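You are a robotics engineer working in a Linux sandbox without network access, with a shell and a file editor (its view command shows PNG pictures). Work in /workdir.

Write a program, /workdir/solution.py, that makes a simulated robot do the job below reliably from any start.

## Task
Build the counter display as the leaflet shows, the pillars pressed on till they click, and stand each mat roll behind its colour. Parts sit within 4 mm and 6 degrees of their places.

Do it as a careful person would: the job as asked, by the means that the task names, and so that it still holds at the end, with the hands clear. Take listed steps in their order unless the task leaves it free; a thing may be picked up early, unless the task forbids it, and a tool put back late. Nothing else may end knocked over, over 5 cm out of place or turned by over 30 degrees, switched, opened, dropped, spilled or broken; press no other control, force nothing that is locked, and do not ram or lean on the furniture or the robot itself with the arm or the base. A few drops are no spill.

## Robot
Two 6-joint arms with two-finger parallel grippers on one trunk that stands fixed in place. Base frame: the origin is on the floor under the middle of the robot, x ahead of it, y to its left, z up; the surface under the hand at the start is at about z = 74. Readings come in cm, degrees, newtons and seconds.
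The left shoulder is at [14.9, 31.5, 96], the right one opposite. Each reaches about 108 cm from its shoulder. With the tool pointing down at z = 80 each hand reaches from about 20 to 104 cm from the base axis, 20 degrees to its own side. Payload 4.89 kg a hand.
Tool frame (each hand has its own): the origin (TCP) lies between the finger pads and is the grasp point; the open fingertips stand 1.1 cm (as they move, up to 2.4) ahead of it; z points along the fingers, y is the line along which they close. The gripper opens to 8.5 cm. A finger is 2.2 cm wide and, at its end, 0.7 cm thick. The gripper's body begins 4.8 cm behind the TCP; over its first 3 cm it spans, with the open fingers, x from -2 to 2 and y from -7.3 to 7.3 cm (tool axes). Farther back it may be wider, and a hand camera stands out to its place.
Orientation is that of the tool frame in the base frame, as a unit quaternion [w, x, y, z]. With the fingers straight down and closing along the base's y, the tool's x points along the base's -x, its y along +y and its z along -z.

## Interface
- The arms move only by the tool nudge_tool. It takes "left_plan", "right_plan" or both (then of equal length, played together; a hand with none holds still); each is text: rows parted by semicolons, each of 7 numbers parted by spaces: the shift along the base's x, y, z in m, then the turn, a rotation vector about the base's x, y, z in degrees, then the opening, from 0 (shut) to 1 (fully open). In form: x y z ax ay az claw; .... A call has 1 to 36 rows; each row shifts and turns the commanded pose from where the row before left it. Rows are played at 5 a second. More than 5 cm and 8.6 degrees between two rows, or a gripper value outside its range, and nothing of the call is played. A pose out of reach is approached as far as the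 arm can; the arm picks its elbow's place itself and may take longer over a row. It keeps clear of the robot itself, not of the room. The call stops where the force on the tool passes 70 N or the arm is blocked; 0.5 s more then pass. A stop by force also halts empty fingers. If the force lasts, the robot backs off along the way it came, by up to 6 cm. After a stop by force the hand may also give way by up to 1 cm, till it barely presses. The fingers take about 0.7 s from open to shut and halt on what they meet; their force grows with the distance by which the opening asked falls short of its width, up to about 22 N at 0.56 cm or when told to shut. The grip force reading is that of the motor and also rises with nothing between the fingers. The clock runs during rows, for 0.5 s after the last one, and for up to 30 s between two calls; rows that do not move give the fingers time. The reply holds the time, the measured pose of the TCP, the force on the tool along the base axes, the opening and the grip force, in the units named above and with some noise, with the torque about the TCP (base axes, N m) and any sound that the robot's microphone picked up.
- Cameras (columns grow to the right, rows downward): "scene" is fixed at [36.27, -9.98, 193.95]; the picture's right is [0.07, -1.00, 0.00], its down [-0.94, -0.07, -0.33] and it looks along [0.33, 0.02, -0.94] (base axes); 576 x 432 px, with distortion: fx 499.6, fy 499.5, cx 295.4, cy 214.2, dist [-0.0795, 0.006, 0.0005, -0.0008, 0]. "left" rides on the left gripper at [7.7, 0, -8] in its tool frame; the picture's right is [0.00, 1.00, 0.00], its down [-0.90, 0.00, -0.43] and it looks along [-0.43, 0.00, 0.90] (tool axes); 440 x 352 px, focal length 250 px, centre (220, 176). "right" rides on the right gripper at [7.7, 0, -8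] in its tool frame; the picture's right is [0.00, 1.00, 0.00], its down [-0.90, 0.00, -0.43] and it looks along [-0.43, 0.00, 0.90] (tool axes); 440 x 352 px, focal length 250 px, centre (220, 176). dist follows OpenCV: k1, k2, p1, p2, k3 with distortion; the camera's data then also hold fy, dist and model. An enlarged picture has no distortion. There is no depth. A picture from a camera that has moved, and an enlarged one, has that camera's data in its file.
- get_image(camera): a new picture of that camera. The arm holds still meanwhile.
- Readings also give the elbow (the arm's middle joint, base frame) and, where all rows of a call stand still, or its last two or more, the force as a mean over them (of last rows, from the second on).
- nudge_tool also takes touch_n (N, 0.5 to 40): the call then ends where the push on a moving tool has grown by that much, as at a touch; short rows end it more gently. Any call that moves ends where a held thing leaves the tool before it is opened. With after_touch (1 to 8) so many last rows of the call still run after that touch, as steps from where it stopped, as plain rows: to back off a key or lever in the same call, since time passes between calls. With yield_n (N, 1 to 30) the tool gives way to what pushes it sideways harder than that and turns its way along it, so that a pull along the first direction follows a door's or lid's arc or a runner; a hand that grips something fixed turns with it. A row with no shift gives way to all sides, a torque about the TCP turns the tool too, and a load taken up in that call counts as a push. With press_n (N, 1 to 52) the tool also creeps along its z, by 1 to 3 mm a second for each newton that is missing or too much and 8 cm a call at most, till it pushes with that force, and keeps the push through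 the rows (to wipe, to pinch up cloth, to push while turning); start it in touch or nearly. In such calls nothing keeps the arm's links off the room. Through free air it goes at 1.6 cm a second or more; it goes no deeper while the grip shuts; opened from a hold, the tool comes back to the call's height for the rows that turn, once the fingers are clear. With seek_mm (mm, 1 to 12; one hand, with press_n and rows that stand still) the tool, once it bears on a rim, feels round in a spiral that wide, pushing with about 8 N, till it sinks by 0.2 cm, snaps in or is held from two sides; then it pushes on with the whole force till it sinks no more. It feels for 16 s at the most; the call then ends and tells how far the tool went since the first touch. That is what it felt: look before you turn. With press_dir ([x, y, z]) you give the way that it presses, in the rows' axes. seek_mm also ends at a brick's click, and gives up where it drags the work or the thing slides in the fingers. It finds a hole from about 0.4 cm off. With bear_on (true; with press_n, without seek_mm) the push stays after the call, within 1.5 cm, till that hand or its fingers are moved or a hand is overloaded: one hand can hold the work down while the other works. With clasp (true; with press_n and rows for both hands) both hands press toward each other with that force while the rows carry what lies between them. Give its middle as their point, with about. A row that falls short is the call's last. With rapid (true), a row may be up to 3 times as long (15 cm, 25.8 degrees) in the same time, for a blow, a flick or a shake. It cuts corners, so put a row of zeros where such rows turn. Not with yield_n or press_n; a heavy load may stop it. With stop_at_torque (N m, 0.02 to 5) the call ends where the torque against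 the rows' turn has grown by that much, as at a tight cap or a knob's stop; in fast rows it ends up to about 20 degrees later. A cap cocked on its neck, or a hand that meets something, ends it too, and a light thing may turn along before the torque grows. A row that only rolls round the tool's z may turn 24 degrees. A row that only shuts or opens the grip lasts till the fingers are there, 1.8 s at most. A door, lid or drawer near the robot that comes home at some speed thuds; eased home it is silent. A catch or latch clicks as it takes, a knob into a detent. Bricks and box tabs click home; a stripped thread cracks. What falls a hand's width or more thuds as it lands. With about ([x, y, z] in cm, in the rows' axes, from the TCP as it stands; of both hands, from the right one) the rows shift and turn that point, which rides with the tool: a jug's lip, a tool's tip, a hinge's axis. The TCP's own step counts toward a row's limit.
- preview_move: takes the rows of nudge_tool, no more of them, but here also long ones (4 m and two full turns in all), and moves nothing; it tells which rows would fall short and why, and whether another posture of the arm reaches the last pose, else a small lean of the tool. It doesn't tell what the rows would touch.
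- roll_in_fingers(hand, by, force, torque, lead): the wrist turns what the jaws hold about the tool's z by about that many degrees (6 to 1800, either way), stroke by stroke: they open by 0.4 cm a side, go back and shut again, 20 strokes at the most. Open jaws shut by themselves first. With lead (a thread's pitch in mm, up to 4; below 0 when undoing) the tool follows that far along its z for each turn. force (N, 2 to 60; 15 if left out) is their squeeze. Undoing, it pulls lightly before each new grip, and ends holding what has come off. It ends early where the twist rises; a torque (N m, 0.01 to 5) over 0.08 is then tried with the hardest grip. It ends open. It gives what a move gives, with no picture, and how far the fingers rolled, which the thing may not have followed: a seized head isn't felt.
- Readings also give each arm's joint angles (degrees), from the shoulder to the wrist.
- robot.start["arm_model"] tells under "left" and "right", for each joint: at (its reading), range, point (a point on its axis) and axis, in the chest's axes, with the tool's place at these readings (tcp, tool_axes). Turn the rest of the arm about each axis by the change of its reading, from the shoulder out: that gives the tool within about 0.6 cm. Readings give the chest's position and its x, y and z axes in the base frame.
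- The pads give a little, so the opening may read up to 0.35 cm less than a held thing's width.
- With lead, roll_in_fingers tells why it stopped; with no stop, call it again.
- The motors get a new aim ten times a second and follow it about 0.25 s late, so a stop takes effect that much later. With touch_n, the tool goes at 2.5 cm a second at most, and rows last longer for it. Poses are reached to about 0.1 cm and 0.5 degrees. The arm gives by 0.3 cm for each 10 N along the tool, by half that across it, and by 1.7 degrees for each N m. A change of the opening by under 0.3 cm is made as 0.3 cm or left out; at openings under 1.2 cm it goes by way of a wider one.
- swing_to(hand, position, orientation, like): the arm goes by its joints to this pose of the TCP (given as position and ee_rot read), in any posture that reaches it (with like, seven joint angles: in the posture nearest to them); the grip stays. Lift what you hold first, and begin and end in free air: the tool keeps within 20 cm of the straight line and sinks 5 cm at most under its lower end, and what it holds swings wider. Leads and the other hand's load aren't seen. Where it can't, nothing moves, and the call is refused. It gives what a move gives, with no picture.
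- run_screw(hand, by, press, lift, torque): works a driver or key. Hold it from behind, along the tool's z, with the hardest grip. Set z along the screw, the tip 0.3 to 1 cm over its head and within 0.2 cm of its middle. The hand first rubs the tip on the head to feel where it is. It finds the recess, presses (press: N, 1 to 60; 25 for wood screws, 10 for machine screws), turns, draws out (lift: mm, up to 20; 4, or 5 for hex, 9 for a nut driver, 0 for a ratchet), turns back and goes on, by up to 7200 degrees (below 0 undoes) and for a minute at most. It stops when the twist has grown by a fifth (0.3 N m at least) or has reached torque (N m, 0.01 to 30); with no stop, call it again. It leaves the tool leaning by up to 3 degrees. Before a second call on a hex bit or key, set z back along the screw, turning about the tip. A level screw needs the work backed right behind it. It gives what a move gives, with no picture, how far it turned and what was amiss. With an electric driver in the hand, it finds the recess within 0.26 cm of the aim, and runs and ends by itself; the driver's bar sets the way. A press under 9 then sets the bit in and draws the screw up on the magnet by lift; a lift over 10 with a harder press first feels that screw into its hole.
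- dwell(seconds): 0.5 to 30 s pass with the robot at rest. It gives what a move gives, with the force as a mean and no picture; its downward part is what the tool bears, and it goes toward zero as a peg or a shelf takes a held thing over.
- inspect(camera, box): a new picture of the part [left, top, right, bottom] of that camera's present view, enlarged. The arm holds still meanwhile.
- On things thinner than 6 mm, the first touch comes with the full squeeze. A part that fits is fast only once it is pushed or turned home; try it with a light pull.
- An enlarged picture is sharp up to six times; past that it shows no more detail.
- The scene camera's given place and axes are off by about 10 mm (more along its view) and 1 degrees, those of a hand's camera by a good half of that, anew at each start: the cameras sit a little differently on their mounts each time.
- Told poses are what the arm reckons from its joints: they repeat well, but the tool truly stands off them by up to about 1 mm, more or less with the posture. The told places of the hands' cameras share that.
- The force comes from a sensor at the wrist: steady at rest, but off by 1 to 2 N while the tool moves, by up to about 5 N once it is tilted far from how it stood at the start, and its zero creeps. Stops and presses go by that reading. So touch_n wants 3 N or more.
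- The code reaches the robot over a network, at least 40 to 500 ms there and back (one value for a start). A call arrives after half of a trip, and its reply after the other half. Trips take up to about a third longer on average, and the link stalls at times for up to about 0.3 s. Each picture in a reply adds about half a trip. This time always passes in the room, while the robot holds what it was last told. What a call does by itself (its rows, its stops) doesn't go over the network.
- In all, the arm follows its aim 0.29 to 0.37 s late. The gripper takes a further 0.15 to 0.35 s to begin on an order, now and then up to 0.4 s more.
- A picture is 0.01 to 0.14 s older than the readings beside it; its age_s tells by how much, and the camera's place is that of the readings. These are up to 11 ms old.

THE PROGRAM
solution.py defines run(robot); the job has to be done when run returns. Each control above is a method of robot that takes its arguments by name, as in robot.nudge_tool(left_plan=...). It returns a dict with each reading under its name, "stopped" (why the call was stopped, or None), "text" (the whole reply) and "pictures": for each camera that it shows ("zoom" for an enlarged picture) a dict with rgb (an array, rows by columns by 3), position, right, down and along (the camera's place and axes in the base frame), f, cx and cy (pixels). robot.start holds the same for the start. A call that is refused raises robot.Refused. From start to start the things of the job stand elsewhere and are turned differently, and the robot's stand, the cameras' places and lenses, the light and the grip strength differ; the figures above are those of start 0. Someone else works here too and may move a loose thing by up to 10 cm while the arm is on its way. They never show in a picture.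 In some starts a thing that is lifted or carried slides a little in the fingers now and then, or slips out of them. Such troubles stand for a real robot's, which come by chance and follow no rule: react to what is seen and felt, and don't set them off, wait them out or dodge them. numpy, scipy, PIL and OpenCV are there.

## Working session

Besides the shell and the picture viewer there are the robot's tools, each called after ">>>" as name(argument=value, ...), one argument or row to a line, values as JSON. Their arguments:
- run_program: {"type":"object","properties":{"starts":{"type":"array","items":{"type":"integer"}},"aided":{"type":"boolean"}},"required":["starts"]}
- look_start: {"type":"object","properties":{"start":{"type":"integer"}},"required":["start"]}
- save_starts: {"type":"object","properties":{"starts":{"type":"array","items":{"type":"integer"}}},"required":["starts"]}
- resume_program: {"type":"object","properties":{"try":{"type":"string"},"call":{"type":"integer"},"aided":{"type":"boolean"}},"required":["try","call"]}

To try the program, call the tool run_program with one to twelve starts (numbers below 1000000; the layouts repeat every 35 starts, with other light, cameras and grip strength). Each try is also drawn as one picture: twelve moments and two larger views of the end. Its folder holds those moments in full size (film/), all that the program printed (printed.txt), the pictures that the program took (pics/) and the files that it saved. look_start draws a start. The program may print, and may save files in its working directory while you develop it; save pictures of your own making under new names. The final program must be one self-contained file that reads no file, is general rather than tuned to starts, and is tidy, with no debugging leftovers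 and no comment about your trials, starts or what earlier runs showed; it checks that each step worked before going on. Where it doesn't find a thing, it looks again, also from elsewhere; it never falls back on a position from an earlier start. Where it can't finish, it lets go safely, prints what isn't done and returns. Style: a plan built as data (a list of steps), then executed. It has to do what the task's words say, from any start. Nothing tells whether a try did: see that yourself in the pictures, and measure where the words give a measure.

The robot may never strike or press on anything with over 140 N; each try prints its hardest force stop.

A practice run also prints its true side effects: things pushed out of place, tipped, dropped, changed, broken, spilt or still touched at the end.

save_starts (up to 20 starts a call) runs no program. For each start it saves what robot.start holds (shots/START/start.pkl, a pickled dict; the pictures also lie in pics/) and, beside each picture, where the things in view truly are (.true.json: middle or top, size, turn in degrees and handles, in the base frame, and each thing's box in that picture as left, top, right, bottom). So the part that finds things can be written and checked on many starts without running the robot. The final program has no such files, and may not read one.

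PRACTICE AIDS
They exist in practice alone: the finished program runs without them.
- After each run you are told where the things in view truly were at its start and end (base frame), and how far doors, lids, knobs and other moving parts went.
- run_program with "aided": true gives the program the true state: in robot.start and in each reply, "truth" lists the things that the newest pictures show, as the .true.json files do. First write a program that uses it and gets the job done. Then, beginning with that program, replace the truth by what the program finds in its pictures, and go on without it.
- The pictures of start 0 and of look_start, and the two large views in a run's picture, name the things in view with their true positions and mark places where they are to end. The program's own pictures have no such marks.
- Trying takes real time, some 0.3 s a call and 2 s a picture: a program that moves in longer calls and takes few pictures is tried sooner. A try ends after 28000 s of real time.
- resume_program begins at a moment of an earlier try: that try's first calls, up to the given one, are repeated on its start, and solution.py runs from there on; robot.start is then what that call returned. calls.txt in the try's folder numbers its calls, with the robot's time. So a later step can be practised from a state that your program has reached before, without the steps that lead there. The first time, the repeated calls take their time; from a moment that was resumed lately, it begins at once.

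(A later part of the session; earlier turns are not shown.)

```bash
cd /workdir && cat src/p3_vision.py
```

```text
# ---------------------------------------------------------------- pictures

TABLE_COLOUR = np.array([120, 150, 180], np.float32)
HUES = [(TABLE, -0.22, 0.18), (FLOOR, -0.27, -0.21), (WHITE, 0.02, -0.03), (WOOD, 0.22, -0.32),
        (RED, 1.0, -0.08), (PINK, 0.45, 0.13), (PURPLE, 0.4, 0.45), (PURPLE, 0.8, 0.7)]


def white_balance(colour, usual):
    """The gains that give the table its known colour; the usual ones where it hardly shows."""
    red, green, blue = colour.transpose(2, 0, 1)
    table = (blue > 1.2 * red) & (blue > 1.07 * green) & (green > 1.06 * red) & (blue > 80)
    return TABLE_COLOUR / np.median(colour[table], axis=0) if table.mean() > 0.15 else usual


def colour_labels(colour, clipped):
    """What each pixel shows. A channel that is clipped may in truth be brighter than it reads."""
    logs, misfit = np.log(colour + 6).transpose(2, 0, 1), []
    for _, redder, bluer in HUES:
        levels = np.stack([logs[0] - redder, logs[1], logs[2] - bluer])
        red, green, blue = np.where(clipped, 0.25 * levels + 0.75 * levels.max(0), levels)
        misfit.append((red - green) ** 2 + (blue - green) ** 2)
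    labels = np.array([hue[0] for hue in HUES], np.uint8)[np.argmin(misfit, axis=0)]
    light, blueness = colour.mean(2), logs[2] - logs[0]
    labels[(labels == WHITE) & (blueness > 0.08) & (light < 215) & ~clipped[0]] = TABLE
    labels[(labels & (WHITE | TABLE) > 0) & (light < 112 - 115 * blueness.clip(0, 0.5))] = DARK
    labels[clipped.all(0)] = WHITE
    return labels


class Picture:
    """A hand camera's picture: its colours, their labels and the camera's pose."""

    def __init__(self, shot, pose, gains):
        self.pose, self.focal = pose, shot["f"]
        self.centre = np.array([shot["cx"], shot["cy"]]) - 0.5
        self.size = np.array(shot["rgb"].shape[1::-1])
        colour = cv2.GaussianBlur(np.float32(shot["rgb"]), (0, 0), 0.7)
        self.gains = white_balance(colour, gains)
        self.colour = colour * self.gains
        self.labels = colour_labels(self.colour, colour.transpose(2, 0, 1) > 240)

    def project(self, points):
        local = (points - self.pose[:3, 3]) @ self.pose[:3, :3]
        depth = np.maximum(local[..., 2], 0.5)
        return self.focal * local[..., :2] / depth[..., None] + self.centre, depth

    def ahead(self, solid):
        """The corners of that part of a solid which lies ahead of the camera."""
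        corners = solid.corners()
        depth = (corners - self.pose[:3, 3]) @ self.pose[:3, 2] - 2
        front = depth > 0
        share = depth[front, None] / (depth[front, None] - depth[~front])
        cuts = corners[front, None] + share[..., None] * (corners[~front] - corners[front, None])
        return np.vstack([corners[front], cuts.reshape(-1, 3)])

    def read(self, image, pixels, mode=cv2.INTER_NEAREST):
        return cv2.remap(image, np.float32(pixels), None, mode, borderValue=0)

    def rays(self, step):
        """The directions, in the camera's frame, through the middles of squares so many pixels wide."""
        columns, rows = np.meshgrid(*(np.arange((step - 1) / 2, length, step) for length in self.size))
        rays = np.dstack([columns - self.centre[0], rows - self.centre[1], 0 * rows + self.focal])
        return rays / np.linalg.norm(rays, axis=2, keepdims=True)

    def blot(self, balls, margin):
        """Takes the labels off what these balls cover."""
        centres = apply(inv(self.pose), balls[:, :3])
        ahead = (centres[:, 2] > 0) & (np.linalg.norm(centres, axis=1) > balls[:, 3] + 3)
        centres, radii = centres[ahead], balls[ahead, 3] + margin
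        along = self.rays(4) @ centres.T
        covered = np.uint8(((centres ** 2).sum(1) - along ** 2 < radii ** 2).any(2))
        self.labels[cv2.resize(covered, self.size.tolist(), interpolation=cv2.INTER_NEAREST) > 0] = 0

    def labels_without(self, solids):
        labels = self.labels.copy()
        for corners in map(self.ahead, solids):
            if len(corners):
                hull = cv2.convexHull(np.int32(self.project(corners)[0] + 0.5))
                cv2.fillConvexPoly(labels, hull, 0)
                cv2.polylines(labels, [hull], True, 0, 3)
        return labels


# ---------------------------------------------------------------- searching the table

CELL = 0.5
GRID = np.stack(np.meshgrid(np.arange(48, 135, CELL), np.arange(-66, 66, CELL), indexing="ij"), -1)


def at_height(flat, height):
    return np.concatenate([flat, np.full(flat.shape[:-1] + (1,), TABLE_TOP + height)], -1)


def evidence(pictures, known, height, colours):
    """For each place at this height, how many pictures show: anything, these colours, others."""
    masks = [solid for thing in known for solid in thing.solids()
             if (solid.colours or WHITE | DARK | TABLE) & colours
             or solid.corners()[:, 2].max() > TABLE_TOP + height + 1]
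    points = at_height(GRID, height)
    labels = np.stack([p.read(p.labels_without(masks), p.project(points)[0]) for p in pictures])
    shown = (labels > 0, labels & colours > 0, (labels > 0) & (labels & (colours | FLOOR) == 0))
    return [np.float32(count.sum(0)) for count in shown]


def mean_over(region, counts):
    return cv2.filter2D(counts, -1, np.float32(region / region.sum()), borderType=cv2.BORDER_CONSTANT)


def table_share(pictures, known, width):
    """For each place, how much of a square this wide around it shows the bare table."""
    seen, table, _ = evidence(pictures, known, 0.0, TABLE)
    square = np.ones((int(width / CELL) | 1,) * 2)
    return mean_over(square, table / np.maximum(seen, 1)) / (mean_over(square, seen.clip(0, 1)) + 0.1)


def search(pictures, known, kind, rest, layers, yaws):
    """The likeliest places for a thing that rests so: its sections filled, their surroundings not."""
    reach = int((np.linalg.norm(Thing(kind, rest).corners()[:, :2], axis=1).max() + 2) / CELL)
    steps = np.arange(-reach, reach + 1) * CELL
    window = np.stack(np.meshgrid(steps, steps, indexing="ij"), -1)
    counts = [evidence(pictures, known, *layer) for layer in layers]
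    on_table = table_share(pictures, known, 12 + 2 * reach * CELL) > 0.12
    totals = []
    for yaw in yaws:
        thing, total = Thing(kind, shift(z=TABLE_TOP) @ turn(z=yaw) @ rest), 0
        for (height, _), (seen, alike, other) in zip(layers, counts):
            points = at_height(window, height)
            gap = thing.gap(points)
            for hole in thing.solids(HOLES):
                off_centre = np.linalg.norm((points - hole.pose[:3, 3])[..., :2], axis=-1)
                gap = np.maximum(gap, hole.half[0] - off_centre)
            inside, around = gap < 0.1, (gap > 0.4) & (gap < 1.4)
            filled = mean_over(inside, alike) / (mean_over(inside, seen) + 0.4)
            clear = (mean_over(around, other) + 0.1) / (mean_over(around, seen) + 0.2)
            total = total + on_table * filled * clear / len(layers)
        totals.append(total)
    best, turns = np.max(totals, axis=0), np.argmax(totals, axis=0)
    for _ in range(4):
        cell = np.unravel_index(best.argmax(), best.shape)
        pose = shift(*GRID[cell], TABLE_TOP) @ turn(z=yaws[turns[cell]]) @ rest
        yield best[cell], Thing(kind, pose)
        best = best * (np.linalg.norm(GRID - GRID[cell], axis=-1) > reach * CELL)


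# ---------------------------------------------------------------- fitting outlines

ROUGH, FINE = (1.2, 0.8, 0.5, 0.3), (0.5, 0.3, 0.2, 0.15)  # how far off edges are sought, in turn


def shows_edge_on(picture, solid):
    """Whether a solid is an upright board whose face hardly shows in the picture."""
    eye = apply(inv(solid.pose), picture.pose[:3, 3])
    away = np.linalg.norm(eye)
    facing = abs(eye[1]) / away
    breadth = 2 * np.median(solid.half) * facing * picture.focal / away
    return not solid.is_rod and solid.half[1] < 0.25 and (facing < 0.2 or breadth < 6)


def outline(picture, solid):
    """Points on a solid's outline and the outward directions there in the picture."""
    corners = picture.ahead(solid)
    if not len(corners) or shows_edge_on(picture, solid):
        return np.zeros((0, 3)), np.zeros((0, 2))
    pixels = picture.project(corners)[0]
    first = cv2.convexHull(np.float32(pixels), returnPoints=False)[:, 0]
    second = np.roll(first, -1)
    sides = pixels[second] - pixels[first]
    lengths = np.hypot(*sides.T) + 1e-9
    normals = sides[:, ::-1] * [1, -1] / lengths[:, None]
    lengths = np.minimum(lengths, 900)
    ends = np.cumsum(lengths)
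    along = np.linspace(0, ends[-1], int(max(ends[-1] / 6, 20)), endpoint=False)
    side = np.searchsorted(ends, along)
    left = ((ends[side] - along) / lengths[side])[:, None]
    return corners[first[side]] * left + corners[second[side]] * (1 - left), normals[side]


def hole_outline(picture, hole):
    """Points on the rim of what shows through a hole, and the directions into it."""
    corners = hole.corners()
    rims = picture.project(corners)[0].reshape(2, -1, 2)
    tangents = (np.roll(rims, -1, 1) - np.roll(rims, 1, 1)).reshape(-1, 2)
    normals = tangents[:, ::-1] * [1, -1] / (np.hypot(*tangents.T)[:, None] + 1e-9)
    normals *= np.sign((normals * (rims.mean(1, keepdims=True) - rims).reshape(-1, 2)).sum(1))[:, None]
    eye, local = apply(inv(hole.pose), picture.pose[:3, 3]), apply(inv(hole.pose), corners)
    opposite = local + (eye - local) * (2 * local[:, 2:] / (local[:, 2:] - eye[2]))
    shows = np.hypot(*opposite[:, :2].T) < hole.half[0]
    return corners[shows], normals[shows]


def expected_edges(picture, thing, scene):
    """The points of a thing's outline that should show: point, direction and inner colours."""
    eye, parts = picture.pose[:3, 3], []
    own = thing.solids()
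    around = [solid for other in scene if other is not thing for solid in other.solids()]
    rims = [(s, s, *outline(picture, s)) for s in own if s.colours]
    rims += [(own[0], hole, *hole_outline(picture, hole)) for hole in thing.solids(HOLES)]
    for owner, rim, points, normals in rims:
        pixels = picture.project(points)[0]
        inside = ((pixels > 3) & (pixels < picture.size - 4)).all(1)
        parts += [np.column_stack([points, normals, np.full((len(points), 2), [
            rim.colours, next(k for k, s in enumerate(own) if s is owner)])])[inside]]
    edges = np.vstack(parts)
    edges = edges[::len(edges) // 400 + 1]
    points, normals, colours, owners = edges[:, :3], edges[:, 3:5], np.uint8(edges[:, 5]), edges[:, 6]
    pixels, depth = picture.project(points)
    beside = points + (normals @ picture.pose[:3, :2].T) * (3 * depth / picture.focal)[:, None]
    solids = own + around
    others = owners != np.arange(len(solids))[:, None]
    margins = [-0.06] * len(own) + [0.1] * len(around)
    hidden = np.array([s.entry(eye, points, m) for s, m in zip(solids, margins)]) < 1 - 0.3 / depth
    behind = np.where(others, [s.entry(eye, beside, 0 if s.colours else -0.03) for s in solids], np.inf)
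    backdrop = np.array([s.colours for s in solids])[behind.argmin(0)] * np.isfinite(behind.min(0))
    shows = ~(hidden & others).any(0) & ((backdrop == 0) | (colours & backdrop != backdrop))
    return points[shows], normals[shows], colours[shows]


def measure_edges(picture, points, normals, colours, span):
    """How many pixels outward of each point its edge lies: NaN if none, nothing if unseen."""
    pixels, depth = picture.project(points)
    reach = np.maximum(span * picture.focal / depth, 2.0)
    steps = np.arange(-int(2 * reach.max()) - 6, int(2 * reach.max()) + 7) / 2
    lines = pixels[:, None] + steps[:, None] * normals[:, None]
    across = (normals[:, ::-1] * [1, -1])[:, None]
    profile = sum(picture.read(picture.colour, lines + k * across, cv2.INTER_LINEAR) for k in (-1, 0, 1))
    labels = picture.read(picture.labels, lines)
    change = (profile[:, 6:-4] - profile[:, 4:-6]) / 3
    tint = profile[:, :-10] / (np.linalg.norm(profile[:, :-10], axis=2, keepdims=True) + 1)
    slope = np.linalg.norm(change - 0.78 * tint * (change * tint).sum(2, keepdims=True), axis=2)
    dark, white = colours[:, None] == DARK, colours[:, None] == WHITE
    inner, outer = labels[:, :-10], labels[:, 10:]
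    outer = np.where(white & (outer & GAUDY > 0), 0, outer)  # a tag's rim would pass for the base's edge
    steps = steps[5:-5]
    step_out = (inner & colours[:, None] > 0) & (outer & colours[:, None] == 0) & (outer > 0)
    # The pillars mirror their surroundings and the base's sides are white too: there the shade tells.
    light = np.log(profile[..., 2] + 1)
    drop = (light[:, :-10] - light[:, 10:]) * (outer > 0)
    dimmed = (np.maximum.accumulate(light, 1) - light)[:, :-10] > 0.12
    step_out |= dark & (inner & (DARK | TABLE | WHITE) > 0) & (drop < -0.14)
    step_out |= white & (inner == WHITE) & (drop > 0.08)
    step_out &= ~(white & dimmed)
    # In a glare the wood is nearly white, but still warmer than what is beside it.
    warmth = np.log(profile[..., 0] + 1) - light
    cooler = (warmth[:, :-10] > 0.1) & (warmth[:, 10:] < np.minimum(warmth[:, :-10] - 0.13, 0.1))
    step_out |= (colours[:, None] == WOOD) & (inner == WHITE) & (outer > 0) & cooler
    peak = (slope >= np.roll(slope, 1, 1)) & (slope >= np.roll(slope, -1, 1)) & (slope > 3)
    merit = np.sqrt(slope) * step_out * peak * np.maximum(1 - (steps / reach[:, None]) ** 2, 0)
    best, row = merit.argmax(1).clip(1, len(steps) - 2), np.arange(len(points))
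    before, top, after = (slope[row, best + k] for k in (-1, 0, 1))
    offsets = steps[best] + 0.25 * (before - after) / np.minimum(before - 2 * top + after, -1e-6)
    middle = len(steps) // 2
    seen = (inner[:, middle] > 0) & (outer[:, middle] > 0)
    return np.where(merit[row, best] > 0, offsets, np.nan), seen


class Freedom:
    """One unknown motion that things or cameras share, each about its own pivot."""

    def __init__(self, movers, spread, pivots=None):
        self.movers, self.spread = movers, np.array(spread, float)
        pivots = pivots or [mover.pose for mover in movers]
        self.pivots = [inv(mover.pose) @ pivot for mover, pivot in zip(movers, pivots)]
        self.amount = np.zeros(6)

    def effect(self, mover, points, pulls):
        if mover not in self.movers:
            return np.zeros((len(points), 6))
        frame = mover.pose @ self.pivots[self.movers.index(mover)]
        twist = np.radians(np.cross(points - frame[:3, 3], pulls))
        return np.hstack([pulls @ frame[:3, :3], twist @ frame[:3, :3]]) * self.spread

    def move(self, amount):
        self.amount += amount
        for mover, pivot in zip(self.movers, self.pivots):
            mover.pose = mover.pose @ pivot @ offset(amount * self.spread) @ inv(pivot)


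def sliding(things, spread=2.0):
    """The freedom of things that may shift and turn together on the table."""
    pivot = shift(*things[0].middle())
    spin = 0 if things[0].is_rod() and not things[0].is_lying() else 8 * spread
    return Freedom(things, [spread, spread, 0, 0, 0, spin], [pivot] * len(things))


def fit(pictures, things, freedoms, scene, spans):
    """Moves things and cameras within their freedoms till the outlines lie on the edges seen."""
    for span in spans:
        effects, errors, weights = [np.zeros((0, 6 * len(freedoms)))], [np.zeros(0)], [np.zeros(0)]
        for picture, thing in product(pictures, things):
            points, normals, colours = expected_edges(picture, thing, scene)
            if len(points) < 5:
                continue
            offsets = measure_edges(picture, points, normals, colours, span)[0]
            found = np.isfinite(offsets)
            points, normals, offsets = points[found], normals[found], offsets[found]
            pixels, depth = picture.project(points)
            slant = -((pixels - picture.centre) * normals).sum(1) / picture.focal
            pulls = np.column_stack([normals, slant]) @ picture.pose[:3, :3].T
            noise = np.hypot(0.4 * depth / picture.focal, max(0.015, (span - 0.2) / 4))
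            effect = np.hstack([f.effect(thing, points, pulls) - f.effect(picture, points, pulls)
                                for f in freedoms])
            effects.append(effect / noise[:, None])
            errors.append(offsets * depth / picture.focal / noise)
            weights.append(np.full(len(points), min(1, 30 / (len(points) + 1))))
        effect, error, weight = np.vstack(effects), np.concatenate(errors), np.concatenate(weights)
        moved = np.concatenate([f.amount for f in freedoms])
        step = np.zeros(len(moved))
        for tolerance in (8, 4, 2, 1.5, 1.5):
            trusted = effect.T * weight / (1 + ((error - effect @ step) / tolerance) ** 2) ** 2
            step = np.linalg.solve(trusted @ effect + np.eye(len(step)), trusted @ error - moved)
        for freedom, amount in zip(freedoms, step.reshape(-1, 6)):
            freedom.move(amount)


def support(pictures, things, scene, span=0.15):
    """The share of the things' outlines that is seen where it is expected."""
    found = expected = 0
    for picture, thing in product(pictures, things):
        points, normals, colours = expected_edges(picture, thing, scene)
        if len(points):
            offsets, seen = measure_edges(picture, points, normals, colours, span)
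            found, expected = found + np.isfinite(offsets[seen]).sum(), expected + seen.sum()
    return found / (expected + 5)


def best_support(pictures, part, scene, span=0.15):
    return max(support([picture], [part], scene, span) for picture in pictures)


def likeness(picture, thing):
    """The share of a thing's area in a picture that has the colours which the thing has there."""
    solids, eye = thing.solids(), picture.pose[:3, 3]
    points = eye + picture.rays(4).reshape(-1, 3) @ picture.pose[:3, :3].T
    entries = np.array([solid.entry(eye, points, 0.02 * bool(solid.colours)) for solid in solids])
    colours = np.array([solid.colours for solid in solids])[entries.argmin(0)] * np.isfinite(entries.min(0))
    labels = picture.labels[2::4, 2::4].ravel()
    return np.count_nonzero(labels & colours) / (np.count_nonzero(labels * colours) + 1)


def needed(thing):
    """The support that confirms a thing. The deck needs more: a hole further on it looks alike."""
    return 0.72 if thing.kind == "deck" else 0.45


def follow(pictures, things, group, scene, spread=2.0):
    """Fits things near their place, and the group that moves along; tells whether they are there."""
    before, results = [member.pose for member in group], []
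    for spans, doubt in ((FINE, 0), ((1.2, 0.8) + FINE, 0.03)):
        fit(pictures, things, [sliding(group, spread)], scene, spans)
        results.append((support(pictures, things, scene) - doubt, [member.pose for member in group]))
        for member, pose in zip(group, before):
            member.pose = pose
        if results[-1][0] > 0.85:
            break
    score, poses = max(results, key=lambda result: result[0])
    if score > needed(things[0]):
        for member, pose in zip(group, poses):
            member.pose = pose
    return score > needed(things[0])


# ---------------------------------------------------------------- finding things

ALL_ROUND, HALF_ROUND = np.arange(0, 360, 6), np.arange(0, 180, 6)


def lying(radius, length):
    return shift(-length / 2, 0, radius) @ turn(y=90)


# For each kind the ways it may rest: its pose, the sections that give it away, the turns to try.
RESTS = {
    "base": [(np.eye(4), [(1.8, WHITE)], HALF_ROUND)],
    "deck": [(shift(z=height), [(height + 0.5, WOOD)], ALL_ROUND) for height in (0, 8)],
    "roll holder": [(np.eye(4), [(3.0, WOOD)], HALF_ROUND)],
    "card": [(shift(z=1.6), [(13.1, RED), (16.1, RED)], np.arange(-180, 0, 4))],
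    "leaflet": [(np.eye(4), [(0.3, WHITE | WOOD | PINK | RED)], np.arange(-126, -53, 4))],
    "pillar": [(np.eye(4), [(h, DARK) for h in (1.0, 3.0, 5.5)], [0]),
               (lying(1.0, 7.0), [(1.0, DARK)], np.arange(0, 360, 12))],
    **{kind: [(shift(z=0.6), [(15.4, colour)], [0]),
              (lying(1.6, 15.0), [(1.6, colour | WHITE)], np.arange(0, 180, 8))]
       for kind, colour in zip(COLUMNS, (RED, PINK, PURPLE))},
}


def variants(thing):
    """The poses that a search does not tell apart."""
    if thing.kind == "leaflet":
        return [Thing(thing.kind, thing.pose @ shift(x)) for x in (0, -6, 6)]
    if thing.kind == "pillar" and thing.is_lying():
        return [thing, Thing(thing.kind, thing.pose @ shift(z=6) @ turn(x=180))]
    return [thing]


def find(kind, pictures, known, rests=None):
    """The thing of this kind that the pictures show best besides the known ones, and how well."""
    best = (0, None)
    for rest in rests or RESTS[kind]:
        for score, thing in search(pictures, known, kind, *rest):
            if score < max(best[0], 0.15):
                break
            for guess in variants(thing):
                vague = (4, 3, 2) if kind == "leaflet" else ()
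                fit(pictures, [guess], [sliding([guess], 4.0)], known, vague + ROUGH)
                merit = np.sqrt(score) * support(pictures, [guess], known, 0.2)
                best = max(best, (merit, guess), key=lambda pair: pair[0])
    return best


HEIGHTS = np.arange(0.5, 26)
FLIPS = [np.eye(4), turn(x=180), turn(y=180), turn(z=180)]


def probes(part, dice):
    """A part's most telling solid, and points around its middle that have its colour or not."""
    body = part.solids()[0]
    solids = [solid for solid in part.solids() if solid.colours and not solid.colours & WHITE]
    points = part.middle() + dice.uniform(-1, 1, (4000, 3)) * (body.half + 2 * (body.half > 0.5))
    gap = np.min([solid.gap(points) for solid in solids], axis=0)
    for hole in part.solids(HOLES):
        gap = np.maximum(gap, hole.half[0] - np.hypot(*(points - hole.pose[:3, 3]).T[:2]))
    largest = max(solids, key=lambda solid: solid.half.prod())
    points -= largest.pose[:3, 3]
    return largest, points[gap < 0.1][:80], points[(gap > 0.6) & (gap < 2)][:120]


def search_space(pictures, known, kind):
    """The likeliest poses of a part at any height and slant: it is filled, its surroundings not."""
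    part, dice = Thing(kind, np.eye(4)), np.random.default_rng(0)
    core, inside, around = probes(part, dice)
    masks = [thing for thing in known if thing.kind != "base"]
    seen, alike, _ = np.stack([evidence(pictures, masks, h, core.colours) for h in HEIGHTS], -1)
    origin, steps = np.array([*GRID[0, 0], TABLE_TOP + HEIGHTS[0]]), np.array([CELL, CELL, 1])
    size = np.linalg.norm(part.solids()[0].half)
    promise = gaussian_filter((alike / (seen + 1)) ** 3, size / 5 / steps)
    promise *= table_share(pictures, known, 12 + 2 * size)[..., None] > 0.55
    promise[..., HEIGHTS > size + max(thing.middle()[2] - TABLE_TOP for thing in known)] = 0

    def share(points, turns, middles):
        cells = (points @ turns.as_matrix().transpose(0, 2, 1) + middles[:, None] - origin) / steps
        found, shown = (map_coordinates(counts, cells.T, order=1).mean(0) for counts in (alike, seen))
        return found / (shown + 0.5)

    for _ in range(5):
        spot = np.unravel_index(promise.argmax(), promise.shape) * steps + origin
        turns, middles = Rotation.random(3000, dice), np.tile(spot, (3000, 1))
        for spread in 0.3 * 0.7 ** np.arange(9):
            turns = Rotation.from_rotvec(dice.normal(0, spread, middles.shape)) * turns
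            middles = middles + dice.normal(0, spread * size, middles.shape)
            scores = share(inside, turns, middles) * (1 - share(around, turns, middles))
            best = np.argsort(-scores)[:50].repeat(16)
            turns, middles = turns[best], middles[best]
        pose = shift(*middles[0]) @ turn(*turns[0].as_rotvec(degrees=True))
        yield [Thing(kind, pose @ flip @ inv(core.pose)) for flip in FLIPS]
        promise[np.linalg.norm(GRID - spot[:2], axis=-1) < size] = 0


def tumbling(part, spread=2.0):
    """The freedom of a part that may have come to rest in any way."""
    return Freedom([part], [spread] * 3 + [8 * spread] * 3, [shift(*part.middle())])


def find_fallen(kind, pictures, known):
    """The part of this kind that the pictures show best in any pose, and its support."""
    best = (0, None)
    for guesses in search_space(pictures, known, kind):
        for guess in guesses:
            if kind not in ("pillar", "deck") or guess.pose[2, 2] > -0.5:  # not on peg or rail
                fit(pictures, [guess], [tumbling(guess)], known, (2, 1.5) + ROUGH + FINE)
                best = max(best, (support(pictures, [guess], known, 0.2), guess), key=lambda pair: pair[0])
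        if best[0] > 0.8:
            break
    return best


def look_for(kind, pictures, known, may_have_fallen):
    """A further thing of this kind, or None."""
    score, thing = find(kind, pictures, known)
    thing = thing if score > (0.42 if kind == "pillar" else 0.2) else None
    shown = support(pictures, [thing], known, 0.2) if thing else 0
    if may_have_fallen and shown < 0.85:
        rival_shown, rival = find_fallen(kind, pictures, known)
        if rival_shown > max(shown + 0.08, 0.72 if kind in ("pillar", "deck") else 0.55):
            return rival
    return thing


def adjust_cameras(pictures, marks, spans=(2, 1.5, 1, 1, 0.7, 0.5, 0.3)):
    """Fits some things and the mount of each hand's camera, given its pictures, to each other."""
    freedoms = [Freedom(own, [0.6] * 6) for own in pictures] + [sliding([mark]) for mark in marks]
    fit(sum(pictures, []), marks, freedoms, marks, spans)


def find_base(pictures):
    """Like find, for the base in the pictures of cameras that do not sit quite as told."""
    best = (0, None)
    for score, base in search(sum(pictures, []), [], "base", *RESTS["base"][0]):
        adjusted = [[copy(picture) for picture in own] for own in pictures]
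        adjust_cameras(adjusted, [base])
        every = sum(adjusted, [])
        face_front(base, every)
        best = max(best, (score * support(every, [base], []), base), key=lambda pair: pair[0])
    return best


def face_front(base, pictures):
    """Turns the model of the base so that its recesses lie where their rims show."""
    rims = np.vstack([1.7 * circle(24) + (x, y, 1.9) for x, y in RECESSES])

    def brightness(pose):
        values = []
        for picture in pictures:
            pixels = picture.project(apply(pose, rims)[None])[0]
            light = picture.read(picture.colour, pixels, cv2.INTER_LINEAR).mean(2)
            values.append(light[picture.read(picture.labels, pixels) & (WHITE | DARK) > 0])
        return np.concatenate(values + [[255]]).mean()

    base.pose = min(base.pose, base.pose @ turn(z=180), key=brightness)
```

```bash
cd /workdir && cat src/p4_motion.py
```

```text
# ---------------------------------------------------------------- the arms

def camera_pose(shot):
    pose = shift(*shot["position"])
    axes = np.column_stack([shot["right"], shot["down"], shot["along"]])
    pose[:3, :3] = Rotation.from_matrix(axes).as_matrix()
    return pose


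class Arm:
    """One arm: its readings, its camera and what it holds."""

    def __init__(self, robot, side):
        self.robot, self.side = robot, side
        self.load, self.in_hand = None, None
        self.grip, self.origin = None, None  # which grip the load is held with, and where it was
        self.heard, self.is_watching = "", False
        self.mount, self.hand_margin = np.eye(4), 0.7
        self.gains = np.ones(3, np.float32)
        self.read(robot.start)
        self.opening = self.gap
        told_tool = camera_pose(robot.start["pictures"][side]) @ inv(CAMERA)
        self.camera_shift = shift(*self.tool[:3, 3] - told_tool[:3, 3])

    def read(self, reply):
        w, x, y, z = reply[self.side + "_ee_rot"]
        tool = shift(*reply[self.side + "_position"])
        tool[:3, :3] = Rotation.from_quat([x, y, z, w]).as_matrix()
        self.set_tool(tool)
        self.gap = reply[self.side + "_finger_gap"]
        self.heard += str(reply.get("heard") or "")

    def call(self, control, **arguments):
        try:
            return getattr(self.robot, control)(**arguments)
        except self.robot.Refused as refusal:
            raise Trouble(f"refused: {refusal}") from None

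    def set_tool(self, tool):
        self.tool = tool
        if self.load:
            self.load.pose = tool @ self.in_hand

    def hold(self, thing):
        self.load = thing
        self.in_hand = inv(self.tool) @ thing.pose if thing else None

    def holds(self, part):
        width = HANDLING[part.kind].width
        return 0.8 * width - 0.2 < self.gap < width + 0.4

    def check_load(self):
        if self.load and not self.holds(self.load):
            raise Trouble(f"the {self.load.kind} has slipped out of the fingers")

    def carried(self):
        """The balls of hand and load in the tool frame."""
        load = Thing(self.load.kind, self.in_hand).solids()[:2] if self.load else []
        return np.vstack([hand_balls(self.gap)] + [solid.balls() for solid in load])

    def balls(self, tool=None):
        centres, radii = arm_balls(self.side, self.tool if tool is None else tool, self.carried())
        return np.nan_to_num(np.column_stack([centres[0], radii]))

    def load_rows(self):
        """Which of the balls belong to the load."""
        return slice(len(hand_balls(0)), len(self.carried()))

    def play(self, poses, opening=None, **options):
        """Goes through these poses; tells whether the motion was stopped on the way."""
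        self.opening = self.opening if opening is None else opening
        claw = min(self.opening / FULL_GAP, 1)
        rows = [" ".join(f"{value:.5f}" for value in (*(b - a)[:3, 3] / 100, *turn_between(a, b), claw))
                for a, b in zip([self.tool] + poses, poses)]
        for first in range(0, len(rows), 36):
            plan = {self.side + "_plan": "; ".join(rows[first:first + 36])}
            reply = self.call("nudge_tool", **plan, **options)
            self.read(reply)
            self.check_load()
            if reply["stopped"]:
                return True
        return False

    def take_way(self, way, opening=None):
        if self.play(way + way[-1:], opening) or distance(self.tool, way[-1]) > 1.5:
            raise Trouble("the arm was stopped on its way")

    def go(self, goal, step=2.0):
        self.take_way(straight(self.tool, goal, step))

    def feel(self, goal, force, step=0.5):
        """Goes straight on till the goal or a touch; tells whether it touched."""
        if self.play(straight(self.tool, goal, step), touch_n=force):
            return True
        held_back = distance(self.tool, goal) > 0.8
        if held_back:  # it presses more softly than asked: the aim is taken back to where the tool is
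            self.play(straight(self.tool, shift(*(self.tool - goal)[:3, 3]) @ self.tool))
        return held_back

    def seek(self, force):
        """Feels round for the way in, then pushes straight down with this force."""
        self.play([self.tool] * 3, press_n=force, press_dir=[0, 0, -1], seek_mm=6)

    def set_opening(self, opening):
        self.play([self.tool], opening)

    def picture(self, around=None):
        """A picture of the hand's camera, enlarged around these points if any are given."""
        if around is None:
            shot = self.call("get_image", camera=self.side)["pictures"][self.side]
        else:
            shot = self.call("inspect", camera=self.side, box=self.box_around(around))["pictures"]["zoom"]
        camera = self.camera_shift @ camera_pose(shot)
        self.set_tool(camera @ inv(CAMERA))
        picture = Picture(shot, camera @ self.mount, self.gains)
        hand = hand_balls(self.gap)
        picture.blot(np.column_stack([apply(self.tool, hand[:, :3]), hand[:, 3]]), self.hand_margin)
        self.gains = picture.gains
        return picture

    def box_around(self, points):
        whole = self.robot.start["pictures"][self.side]
        size = np.array(whole["rgb"].shape[1::-1])
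        local = apply(inv(self.tool @ CAMERA @ self.mount), points)
        pixels = whole["f"] * local[:, :2] / np.maximum(local[:, 2:], 1) + (whole["cx"], whole["cy"])
        low, high = (pixels.min(0) - 12).clip(0, size), (pixels.max(0) + 12).clip(0, size)
        extent = size * np.clip(((high - low) / size).max(), 0.2, 1)
        corner = ((low + high - extent) / 2).clip(0, size - extent)
        return [int(value) for value in (*corner, *(corner + extent))]


# ---------------------------------------------------------------- keeping clear

FAR = 4.0


def clearance(side, tools, carried, things, other_arm=None):
    """For each tool pose the least gap to the things and the other arm; -inf if out of reach."""
    tools = np.reshape(tools, (-1, 4, 4))
    gaps, within = np.full(len(tools), -np.inf), reachable(side, tools)
    if not within.any():
        return gaps
    centres, radii = arm_balls(side, tools[within], carried)
    radii = np.broadcast_to(radii, centres.shape[:2])
    least = np.full(radii.shape, FAR)
    for thing in things:
        corners = thing.corners()
        low, high = corners.min(0), corners.max(0)
        near = (np.abs(centres - (low + high) / 2) < (high - low) / 2 + radii[..., None] + FAR).all(-1)
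        if near.any():
            least[near] = np.minimum(least[near], thing.gap(centres[near]) - radii[near])
    if other_arm is not None:
        apart = cdist(centres.reshape(-1, 3), other_arm[:, :3]) - other_arm[:, 3]
        least = np.minimum(least, apart.min(1).reshape(least.shape) - radii - 2)
    gaps[within] = least.min(1)
    return gaps


def strain(side, tools):
    """A cost that grows as the joints near their limits."""
    joints = solve_arm(side, tools)[0]
    margin = np.minimum(joints - JOINT_LOW, JOINT_HIGH - joints)
    return np.nan_to_num((np.maximum(1 - margin / 20, 0) ** 2).sum(1), nan=np.inf)


def joint_way(side, start, goal):
    """The poses after start on the way by the joints, each within one row of the last."""
    first, last = solve_arm(side, [start, goal])[0]
    count = int(np.abs(last - first).max() / 8) + 1
    while True:
        way = [tool_at(side, first + (last - first) * k / count) for k in range(1, count)] + [goal]
        longest = max(max(distance(a, b) / 4.4, np.linalg.norm(turn_between(a, b)) / 8)
                      for a, b in zip([start] + way, way))
        if longest <= 1:
            return way
        count = int(count * longest) + 1


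def plain_exits(side, end):
    """Ways out of a tight place, upward and towards the shoulder: cost, corner, last pose."""
    inward = (apply(MIRROR[side], SHOULDER) - end[:3, 3]) * [1, 1, 0]
    inward /= np.linalg.norm(inward)
    for up, back in product((0, 3, 6, 10, 14, 19, 25, 32), (0, 7, 16, 28)):
        for early in (0, 0.5) if up and back else (0,):
            yield up + 1.2 * back + early, shift(z=up * early) @ end, shift(*up * UP + back * inward) @ end


def odd_exits(side, end):
    """The plain ways out and many more, in all directions and with the tool turning."""
    yield from plain_exits(side, end)
    dice = np.random.default_rng(0)
    for _ in range(300):
        way, spin = dice.uniform((-15, -15, 0), (15, 15, 25)), dice.normal(0, (12, 12, 70))
        corner = placed(turn(z=spin[2] * dice.random()) @ end, end[:3, 3] + UP * way[2] * dice.random())
        last = placed(turn(*spin) @ end, end[:3, 3] + way)
        yield np.linalg.norm(way) + np.linalg.norm(spin) / 5, corner, last


def route(side, start, goal, gaps):
    """A way of one row per pose from start to goal, judged by the function gaps."""
    def free(exits, end):
        allowed, found, options = min(gaps([end])[0] - 0.1, 1.0), [], list(exits(side, end))
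        for (cost, corner, via), room in zip(options, gaps([via for _, _, via in options])):
            if room > 2:
                way = [pose for a, b in ((end, corner), (corner, via)) if not np.allclose(a, b)
                       for pose in straight(a, b, 3)]
                rooms = gaps(way + [via])
                drags = any(gap < -0.6 and np.hypot(*(pose - end)[:2, 3]) > 0.1
                            for pose, gap in zip(way, rooms))
                if rooms.min() > allowed and not drags:
                    found.append((cost + 25 * (room < 2.8), way))
        return sorted(found, key=lambda pair: pair[0])[:45]

    first = []
    if not reachable(side, start)[0]:
        near = [start @ offset(sign * size * row) for size in (1, 2.5, 4) for sign in (-1, 1)
                for row in np.diag([1, 1, 1, 2, 2, 2])]
        start = max(near, key=lambda tool: gaps([tool])[0])
        first = [start]
    if not reachable(side, [start, goal]).all():
        raise Trouble("the pose is out of reach")
    for exits in (plain_exits, odd_exits):
        pairs = product(free(exits, start), free(exits, goal))
        for (_, out), (_, into) in sorted(pairs, key=lambda pair: pair[0][0] + pair[1][0]):
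            way = joint_way(side, ([start] + out)[-1], ([goal] + into)[-1])
            if gaps(way).min() > 2:
                return first + out + out[-1:] + way + ([goal] + into)[::-1]
    raise Trouble("no free way")


def viewpoints(side, point, away):
    """Tool poses whose camera sees this point, clear of the fingers, from so far away."""
    heading = np.degrees(np.arctan2(*(point - apply(MIRROR[side], SHOULDER))[1::-1]))
    turns = [pointing(heading + aside, tilt, roll) for tilt in (0, 15, 30, 45)
             for aside in ((-45, 0, 45) if tilt else (0,)) for roll in range(-180, 180, 20)]
    sight = apply(CAMERA, np.array([0, -0.14, 0.99]) * away)
    return np.array([placed(tool, point - tool[:3, :3] @ sight) for tool in turns])


# ---------------------------------------------------------------- choosing grips

APPROACH = 5.0


@dataclass
class Handling:
    """How a kind of part is gripped. A grip is a cost and the tool's pose on the part."""
    width: float
    opening: float
    twins: list
    grips: list
    give: float = 1.0  # how freely the part sits across the pads


def grip(point, tilt, ahead, heading=0):
    """The tool, leaning by tilt, with this point of the part so far ahead of its TCP."""
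    return shift(*point) @ pointing(heading, tilt) @ shift(z=-ahead)


def tip_grip(height, tilt, radius, room=0.17):
    """A grip with the fingertips' corners only, so far above what a lying rod rests on."""
    sine, cosine = np.sin(np.radians(abs(tilt))), abs(np.cos(np.radians(tilt)))
    return grip((0, 0, height), tilt, fingertip(2 * radius) - (radius - room - 1.1 * cosine) / sine)


def either_way(*tilts):
    return sorted({sign * tilt for tilt in tilts for sign in (1, -1)})


def blind(tilt):
    """The cost of a grip that puts the camera over a rod's top, from where it misses the seat."""
    return BLIND * (tilt < -10)


EASY, BLIND = 8, 20  # costs of grips
ABOUT_AXIS = [turn(z=angle) for angle in range(0, 360, 15)]
ROLL_HANDLING = Handling(
    3.2, 4.7, ABOUT_AXIS + [twin @ shift(z=15) @ turn(x=180) for twin in ABOUT_AXIS],
    [(abs(tilt - 20) / 10 + cost, grip((0, 0, height), tilt, ahead)) for tilt in (0, 10, 20, 30, 45)
     for cost, height, ahead in ((0, 13.0, 0.8), (0.4, 13.8, 1.3))]
    + [(cost + blind(tilt), tip_grip(height, tilt, 1.6, 0.4))
       for cost, height in ((5, 11.5), (7, 13.8)) for tilt in either_way(45, 60)]
    + [(6 + abs(height - 7.5), tip_grip(height, tilt, 1.6, 0.5))
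       for height in (7.5, 10.5, 13.5) for tilt in either_way(90, 115)])
HANDLING = {
    "pillar": Handling(
        2.0, 3.8, ABOUT_AXIS,
        [(abs(tilt - 10) / 30 + blind(tilt), grip((0, 0, 4.4), tilt, 0.7))
         for tilt in either_way(0, 15, 30, 45)]
        + [(2 + abs(tilt) / 40 + blind(tilt), tip_grip(4.2, tilt, 1.0)) for tilt in either_way(45, 55, 65)]
        + [(4 + abs(height - 3), tip_grip(height, tilt, 1.0, 0.4))
           for height in (0.8, 2.0, 3.0, 4.0, 5.2) for tilt in either_way(60, 90, 120)]),
    "deck": Handling(
        1.5, 3.6, [np.eye(4)],
        [(abs(tilt) / 25 + abs(x) / 3,
          grip((x, SLOT, 0.8 + 1.1 * np.sin(np.radians(abs(tilt)))), tilt, fingertip(1.5), heading))
         for x in either_way(0, 3) for tilt in either_way(0, 15, 30, 45) for heading in (0, 180)]),
    "card": Handling(
        0.4, 6.0, [np.eye(4), turn(z=180)],
        [(abs(tilt) / 30 + abs(x) / 6, grip((x, 0, 13.3), tilt, min(abs(tilt) / 26 - 1.2, 0.9)))
         for x in either_way(0, 3.5, 6.5) for tilt in either_way(0, 20, 40, 55, 70)],
        give=0.2),
    **dict.fromkeys(COLUMNS, ROLL_HANDLING),
}
SKEWS = either_way(0, 6, 12, 17, 22)


def room_around(thing, others):
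    """The least gap between a thing and the others."""
    balls = np.vstack([solid.balls() for solid in thing.solids()[:2]])
    return min((other.gap(balls[:, :3]) - balls[:, 3]).min() for other in others)


def rise_to_free(thing, others, room=0.9):
    """How far a thing must go straight up to be so far clear of the others."""
    for rise in np.arange(2, 20, 0.5):
        if room_around(Thing(thing.kind, shift(z=rise) @ thing.pose), others) > room:
            break
    return rise


class Stance:
    """A part at a place, and what it costs to grip it or let it go there."""

    def __init__(self, part, things, headroom=0.0, skews=(0,)):
        self.part, self.things, self.skews = part, things, skews
        self.handling = HANDLING[part.kind]
        self.rise = rise_to_free(part, things)
        self.lift = self.rise + headroom
        self.escape = rise_to_free(part, things, 2.8)
        self.known = {}

    def moved(self, group, motion):
        """The stance after the part and these things have made this motion."""
        part = replace(self.part, pose=motion @ self.part.pose)
        things = [replace(each, pose=motion @ each.pose) if each in group else each for each in self.things]
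        return Stance(part, things, self.lift - self.rise, self.skews)

    def best(self, side, number):
        """The cost and the tool's pose for one of the part's grips, in its best variant."""
        if (side, number) not in self.known:
            hold = self.handling.grips[number][1]
            square = [self.part.pose @ twin @ hold for twin in self.handling.twins]
            tools = np.array([placed(turn(z=skew) @ tool, tool[:3, 3])
                              for skew in self.skews for tool in square])
            costs = np.repeat(np.abs(self.skews) / 2.5, len(self.handling.twins)) + self.costs(side, tools)
            self.known[side, number] = costs.min(), tools[costs.argmin()]
        return self.known[side, number]

    def is_served_by(self, side):
        return any(self.best(side, number)[0] < np.inf for number in range(len(self.handling.grips)))

    def gripped(self, side, number):
        """The part's pose, turned into the twin on which this grip is best."""
        return self.best(side, number)[1] @ inv(self.handling.grips[number][1])

    def costs(self, side, tools):
        raised = shift(z=self.lift) @ tools
        costs = 2 * strain(side, tools) + strain(side, raised) + np.where(tools[:, 2, 2] < -0.2, 0, np.inf)
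        costs += np.minimum(strain(side, shift(z=self.escape) @ tools), 2) / 2
        able = np.isfinite(costs)
        if able.any():
            hand = hand_balls(self.handling.opening)
            near = [tools[able] @ shift(z=-back) for back in (0, 1.5, 3, APPROACH)]
            above = [shift(z=self.lift * share) @ tools[able] for share in (0.3, 0.6, 1)]
            own = clearance(side, near, hand, [self.part, THE_TABLE]).reshape(4, -1).min(0)
            gaps = clearance(side, near + above, hand, self.things).reshape(7, -1).min(0)
            roll = solve_arm(side, tools[able])[0][:, 5]
            fits = (own > 0.15) & (gaps > 0.2)
            costs[able] += np.where(fits, 3 * np.maximum(1 - gaps, 0) + np.abs(roll) / 400, np.inf)
        return costs


def choose_grip(source, target, tried=()):
    """The cheapest way to carry a part with one grip: cost, side, grip number."""
    best = (np.inf, None, None)
    grips = source.handling.grips
    for number in np.argsort([cost for cost, _ in grips]):
        for side in MIRROR:
            cost = grips[number][0] + 0.7 * tried.count((side, number))
            for stance in (source, target):
                cost += stance.best(side, number)[0] if cost < best[0] else 0
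            if cost < best[0]:
                best = (cost, side, number)
    return best
```

```bash
cd /workdir && cat src/p5_cell.py
```

```text
# ---------------------------------------------------------------- the workplace

# Poses of the right hand; the left one's are their mirror images.
PARKED = shift(45, -55, 110) @ DOWN
OVERVIEWS = [shift(60, -25, 113) @ pointing(0, 5), shift(77, -38, 111) @ pointing(90, 0),
             shift(75, -8, 110) @ pointing(-90, 0)]
OTHER_VIEWS = [shift(62, -46, 112) @ pointing(0, 5), shift(86, -24, 112) @ pointing(0, 10, 140),
               shift(66, -4, 112) @ pointing(10, 5)]
LOOSE = ["leaflet", "deck", "card", *COLUMNS, *COLUMNS, "roll holder"] + ["pillar"] * 4


def mirrored(side, pose):
    return MIRROR[side] @ pose @ MIRROR[side]


def holder_under_card(things):
    """These things, with the card's holder under the card as long as that stands in it."""
    for card in things:
        if card.kind == "card" and np.allclose(card.pose[2, 2:], (1, TABLE_TOP + 1.6)):
            holder = Thing("card holder", card.pose @ shift(z=-1.6))
            return [thing for thing in things if thing.kind != holder.kind] + [holder]
    return things


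class Workplace:
    """The two arms and what is known of the things on the table."""

    def __init__(self, robot):
        self.arms = {side: Arm(robot, side) for side in MIRROR}
        self.things = [UNSEEN]
        self.display = []  # the base and the parts that sit on it
        self.table = None  # the outline of the table top, as far as it was seen
        self.homes = {}  # where things of each kind stood before they were dragged
        self.tried, self.setbacks = [], 0  # the grips and the troubles of the present step
        self.dice = np.random.default_rng(0)

    def other(self, arm):
        return next(other for other in self.arms.values() if other is not arm)

    def loaded(self):
        return [arm for arm in self.arms.values() if arm.load]

    def all_but(self, *excepted):
        return [thing for thing in self.things if thing not in excepted]

    def loose(self, kind):
        return [thing for thing in self.all_but(*self.display) if thing.kind == kind]

    def carrier(self):
        """The part of the display that the next parts go into."""
        return next((part for part in self.display if part.kind == "deck"), self.display[0])

    def seat(self, place):
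        """A place on the base, told from the carrier."""
        return inv(self.carrier().pose) @ self.display[0].pose @ place

    def marks(self):
        """The parts that show best where the display stands."""
        return self.display if self.carrier().kind == "base" else [self.carrier()]

    def is_over_table(self, thing):
        corners = thing.solids()[0].corners()
        return min(cv2.pointPolygonTest(self.table, corner[:2].tolist(), True) for corner in corners) >= 0

    # ---- moving

    def gaps(self, arm):
        carried, things = arm.carried(), self.all_but(arm.load) + [THE_TABLE]
        other = self.other(arm).balls()
        return lambda tools: clearance(arm.side, tools, carried, things, other)

    def travel(self, arm, goal, opening=None):
        arm.is_watching = False
        arm.take_way(route(arm.side, arm.tool, goal, self.gaps(arm)), opening)

    def park(self, arm):
        goal = mirrored(arm.side, PARKED)
        if distance(arm.tool, goal) > 2:
            self.travel(arm, goal)

    def park_both(self):
        """Parks the arms in whichever order leaves each a free way."""
        first, second = self.arms.values()
        try:
            self.park(first)
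        except Trouble:
            self.park(second)
            self.park(first)
        self.park(second)

    def rise(self, arm, height):
        """Goes straight up by so much, or as far as that is free."""
        way = straight(arm.tool, shift(z=height) @ arm.tool)
        gaps = self.gaps(arm)([arm.tool] + way)
        free = np.logical_and.accumulate(gaps[1:] > min(gaps[0] - 0.1, 1.0))
        if free.any():
            arm.go(way[free.sum() - 1])

    def take_turn(self, side):
        self.park(self.other(self.arms[side]))
        return self.arms[side]

    # ---- looking

    def view(self, arm, subjects, distances, dislike):
        """Brings the camera to a free viewpoint on these things, the one disliked least."""
        spots = np.array([subject.middle() for subject in subjects])
        tools = np.concatenate([viewpoints(arm.side, spots.mean(0), away) for away in distances])
        tools = tools[reachable(arm.side, tools)]
        joints, eyes = solve_arm(arm.side, tools)[0], (tools @ CAMERA)[:, :3, 3]
        sights = spots.mean(0) - eyes
        sights /= np.linalg.norm(sights, axis=1, keepdims=True)
        working = self.other(arm).balls()
        around = self.all_but(UNSEEN, *subjects) + [THE_TABLE]
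        solids = [solid for thing in around for solid in thing.solids()]
        solids += [Solid(shift(*ball[:3]), np.full(3, ball[3]), 0, True) for ball in working if ball[3] > 2]
        corners = subjects[0].solids()[0].corners()
        targets = np.vstack([spots, 0.2 * spots[0] + 0.8 * corners[::len(corners) // 8]])
        hidden = np.mean([np.min([s.entry(spot, eyes, 0.7) for s in solids], 0) < 1 for spot in targets], 0)
        effort = np.abs(joints - solve_arm(arm.side, arm.tool)[0]).max(1) / 150
        costs = dislike(sights, joints) + 10 * hidden + np.nan_to_num(effort) + 3 * strain(arm.side, tools)
        costs += self.dice.uniform(0, 2 * self.setbacks, len(costs))  # after a trouble: from elsewhere
        # The other arm may be at work: it needs room to go on downward.
        room = np.vstack([working, working - (0, 0, 6, 0)])
        free = clearance(arm.side, tools, arm.carried(), self.things + [THE_TABLE], room) > 3.5
        if free.any():
            self.travel(arm, tools[free][costs[free].argmin()])
        elif max(distances) < 70:
            self.view(arm, subjects, [max(distances) + 10], dislike)
        else:
            raise Trouble("no place to look from")

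    def overview(self, views):
        pictures = {}
        self.park_both()
        for side in MIRROR:
            arm, pictures[side] = self.take_turn(side), []
            for view in views:
                self.travel(arm, mirrored(side, view), None if arm.load else FULL_GAP)
                pictures[side].append(arm.picture())
                pictures[side][-1].blot(arm.balls()[arm.load_rows()], 1.5)
        return pictures

    def calibrate(self):
        """Finds the base and, from pictures of it all round, how the cameras sit on the hands."""
        pictures = self.overview(OVERVIEWS + OTHER_VIEWS * bool(self.setbacks))
        score, base = find_base(pictures.values())
        if score < 0.33:
            raise Trouble("the base is not to be seen")
        for side in ("left", "right"):
            arm = self.take_turn(side)
            for roll in (85, 0, -85, -150):
                self.view(arm, [base], (36, 42),
                          lambda sights, joints: np.abs(joints[:, 5] - roll) / 20 + 4 * sights[:, 2])
                pictures[side].append(arm.picture())
        every = sum(pictures.values(), [])
        told = {side: pictures[side][0].pose for side in MIRROR}
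        adjust_cameras(pictures.values(), [base])
        face_front(base, every)
        score, deck = find("deck", every, [base])
        marks = [base, deck] if score > 0.3 else [base]
        adjust_cameras(pictures.values(), marks, FINE)
        enough = 0.6 - 0.1 * self.setbacks  # if it stays low, the camera is blurry
        if min(support(own, [base], marks) for own in pictures.values()) < enough:
            raise Trouble("the pictures of the base do not agree")
        for side, arm in self.arms.items():
            arm.mount = arm.mount @ inv(told[side]) @ pictures[side][0].pose
            arm.hand_margin = 0.35
        self.display, self.things = [base], [UNSEEN] + marks
        self.table = cv2.convexHull(np.float32(GRID[table_share(every, [], 6) > 0.75]))
        return every

    def survey(self, pictures=None):
        """Brings what is known up to date; looks from elsewhere too if anything is missing."""
        pictures = pictures or sum(self.overview(OVERVIEWS).values(), [])
        if not self.locate(pictures):
            self.things.append(UNSEEN)
            self.locate(pictures + sum(self.overview(OTHER_VIEWS).values(), []))

    def locate(self, pictures):
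        """Keeps the things that are where they were and searches for the rest; True if none lack."""
        held = [arm.load for arm in self.loaded()]
        scene = self.all_but(UNSEEN, *held)
        complete = self.locate_display(pictures, scene)
        if complete:
            self.display = [part for part in self.display if part.kind not in (*COLUMNS, "card")
                            or support(pictures, [part], scene, 0.8 if part.kind == "card" else 0.3) > 0.3]
        known = self.display + held + [
            thing for thing in self.all_but(UNSEEN, *self.display, *held)
            if thing.kind == "card holder" or follow(pictures, [thing], [thing], scene)]
        for number, kind in enumerate(LOOSE):
            if sum(thing.kind == kind for thing in known) <= LOOSE[:number].count(kind):
                thing = look_for(kind, pictures, known, self.setbacks and kind in HANDLING)
                if thing:
                    known.append(thing)
                else:
                    complete = False
                    known += self.loose(kind) if kind == "leaflet" else []
            known = holder_under_card(known)
        self.things = known
        for thing in self.all_but(*self.display):
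            if thing.kind in COLUMNS:
                follow(pictures, [thing], [thing], known)
        return complete

    def locate_display(self, pictures, scene):
        carrier = self.carrier()
        if follow(pictures, self.marks(), self.display, scene):
            return True
        height = carrier.pose[2, 3] - TABLE_TOP
        _, layers, yaws = RESTS[carrier.kind][0]
        rest = shift(z=height), [(level + height, colours) for level, colours in layers], yaws
        held = [arm.load for arm in self.loaded()]
        score, found = find(carrier.kind, pictures, held, [rest])
        if score < 0.15:
            return False
        if carrier.kind == "base":
            face_front(found, pictures)
        motion = found.pose @ inv(carrier.pose)
        for part in self.display:
            part.pose = motion @ part.pose
        return follow(pictures, self.marks(), self.display, self.display + held)
```

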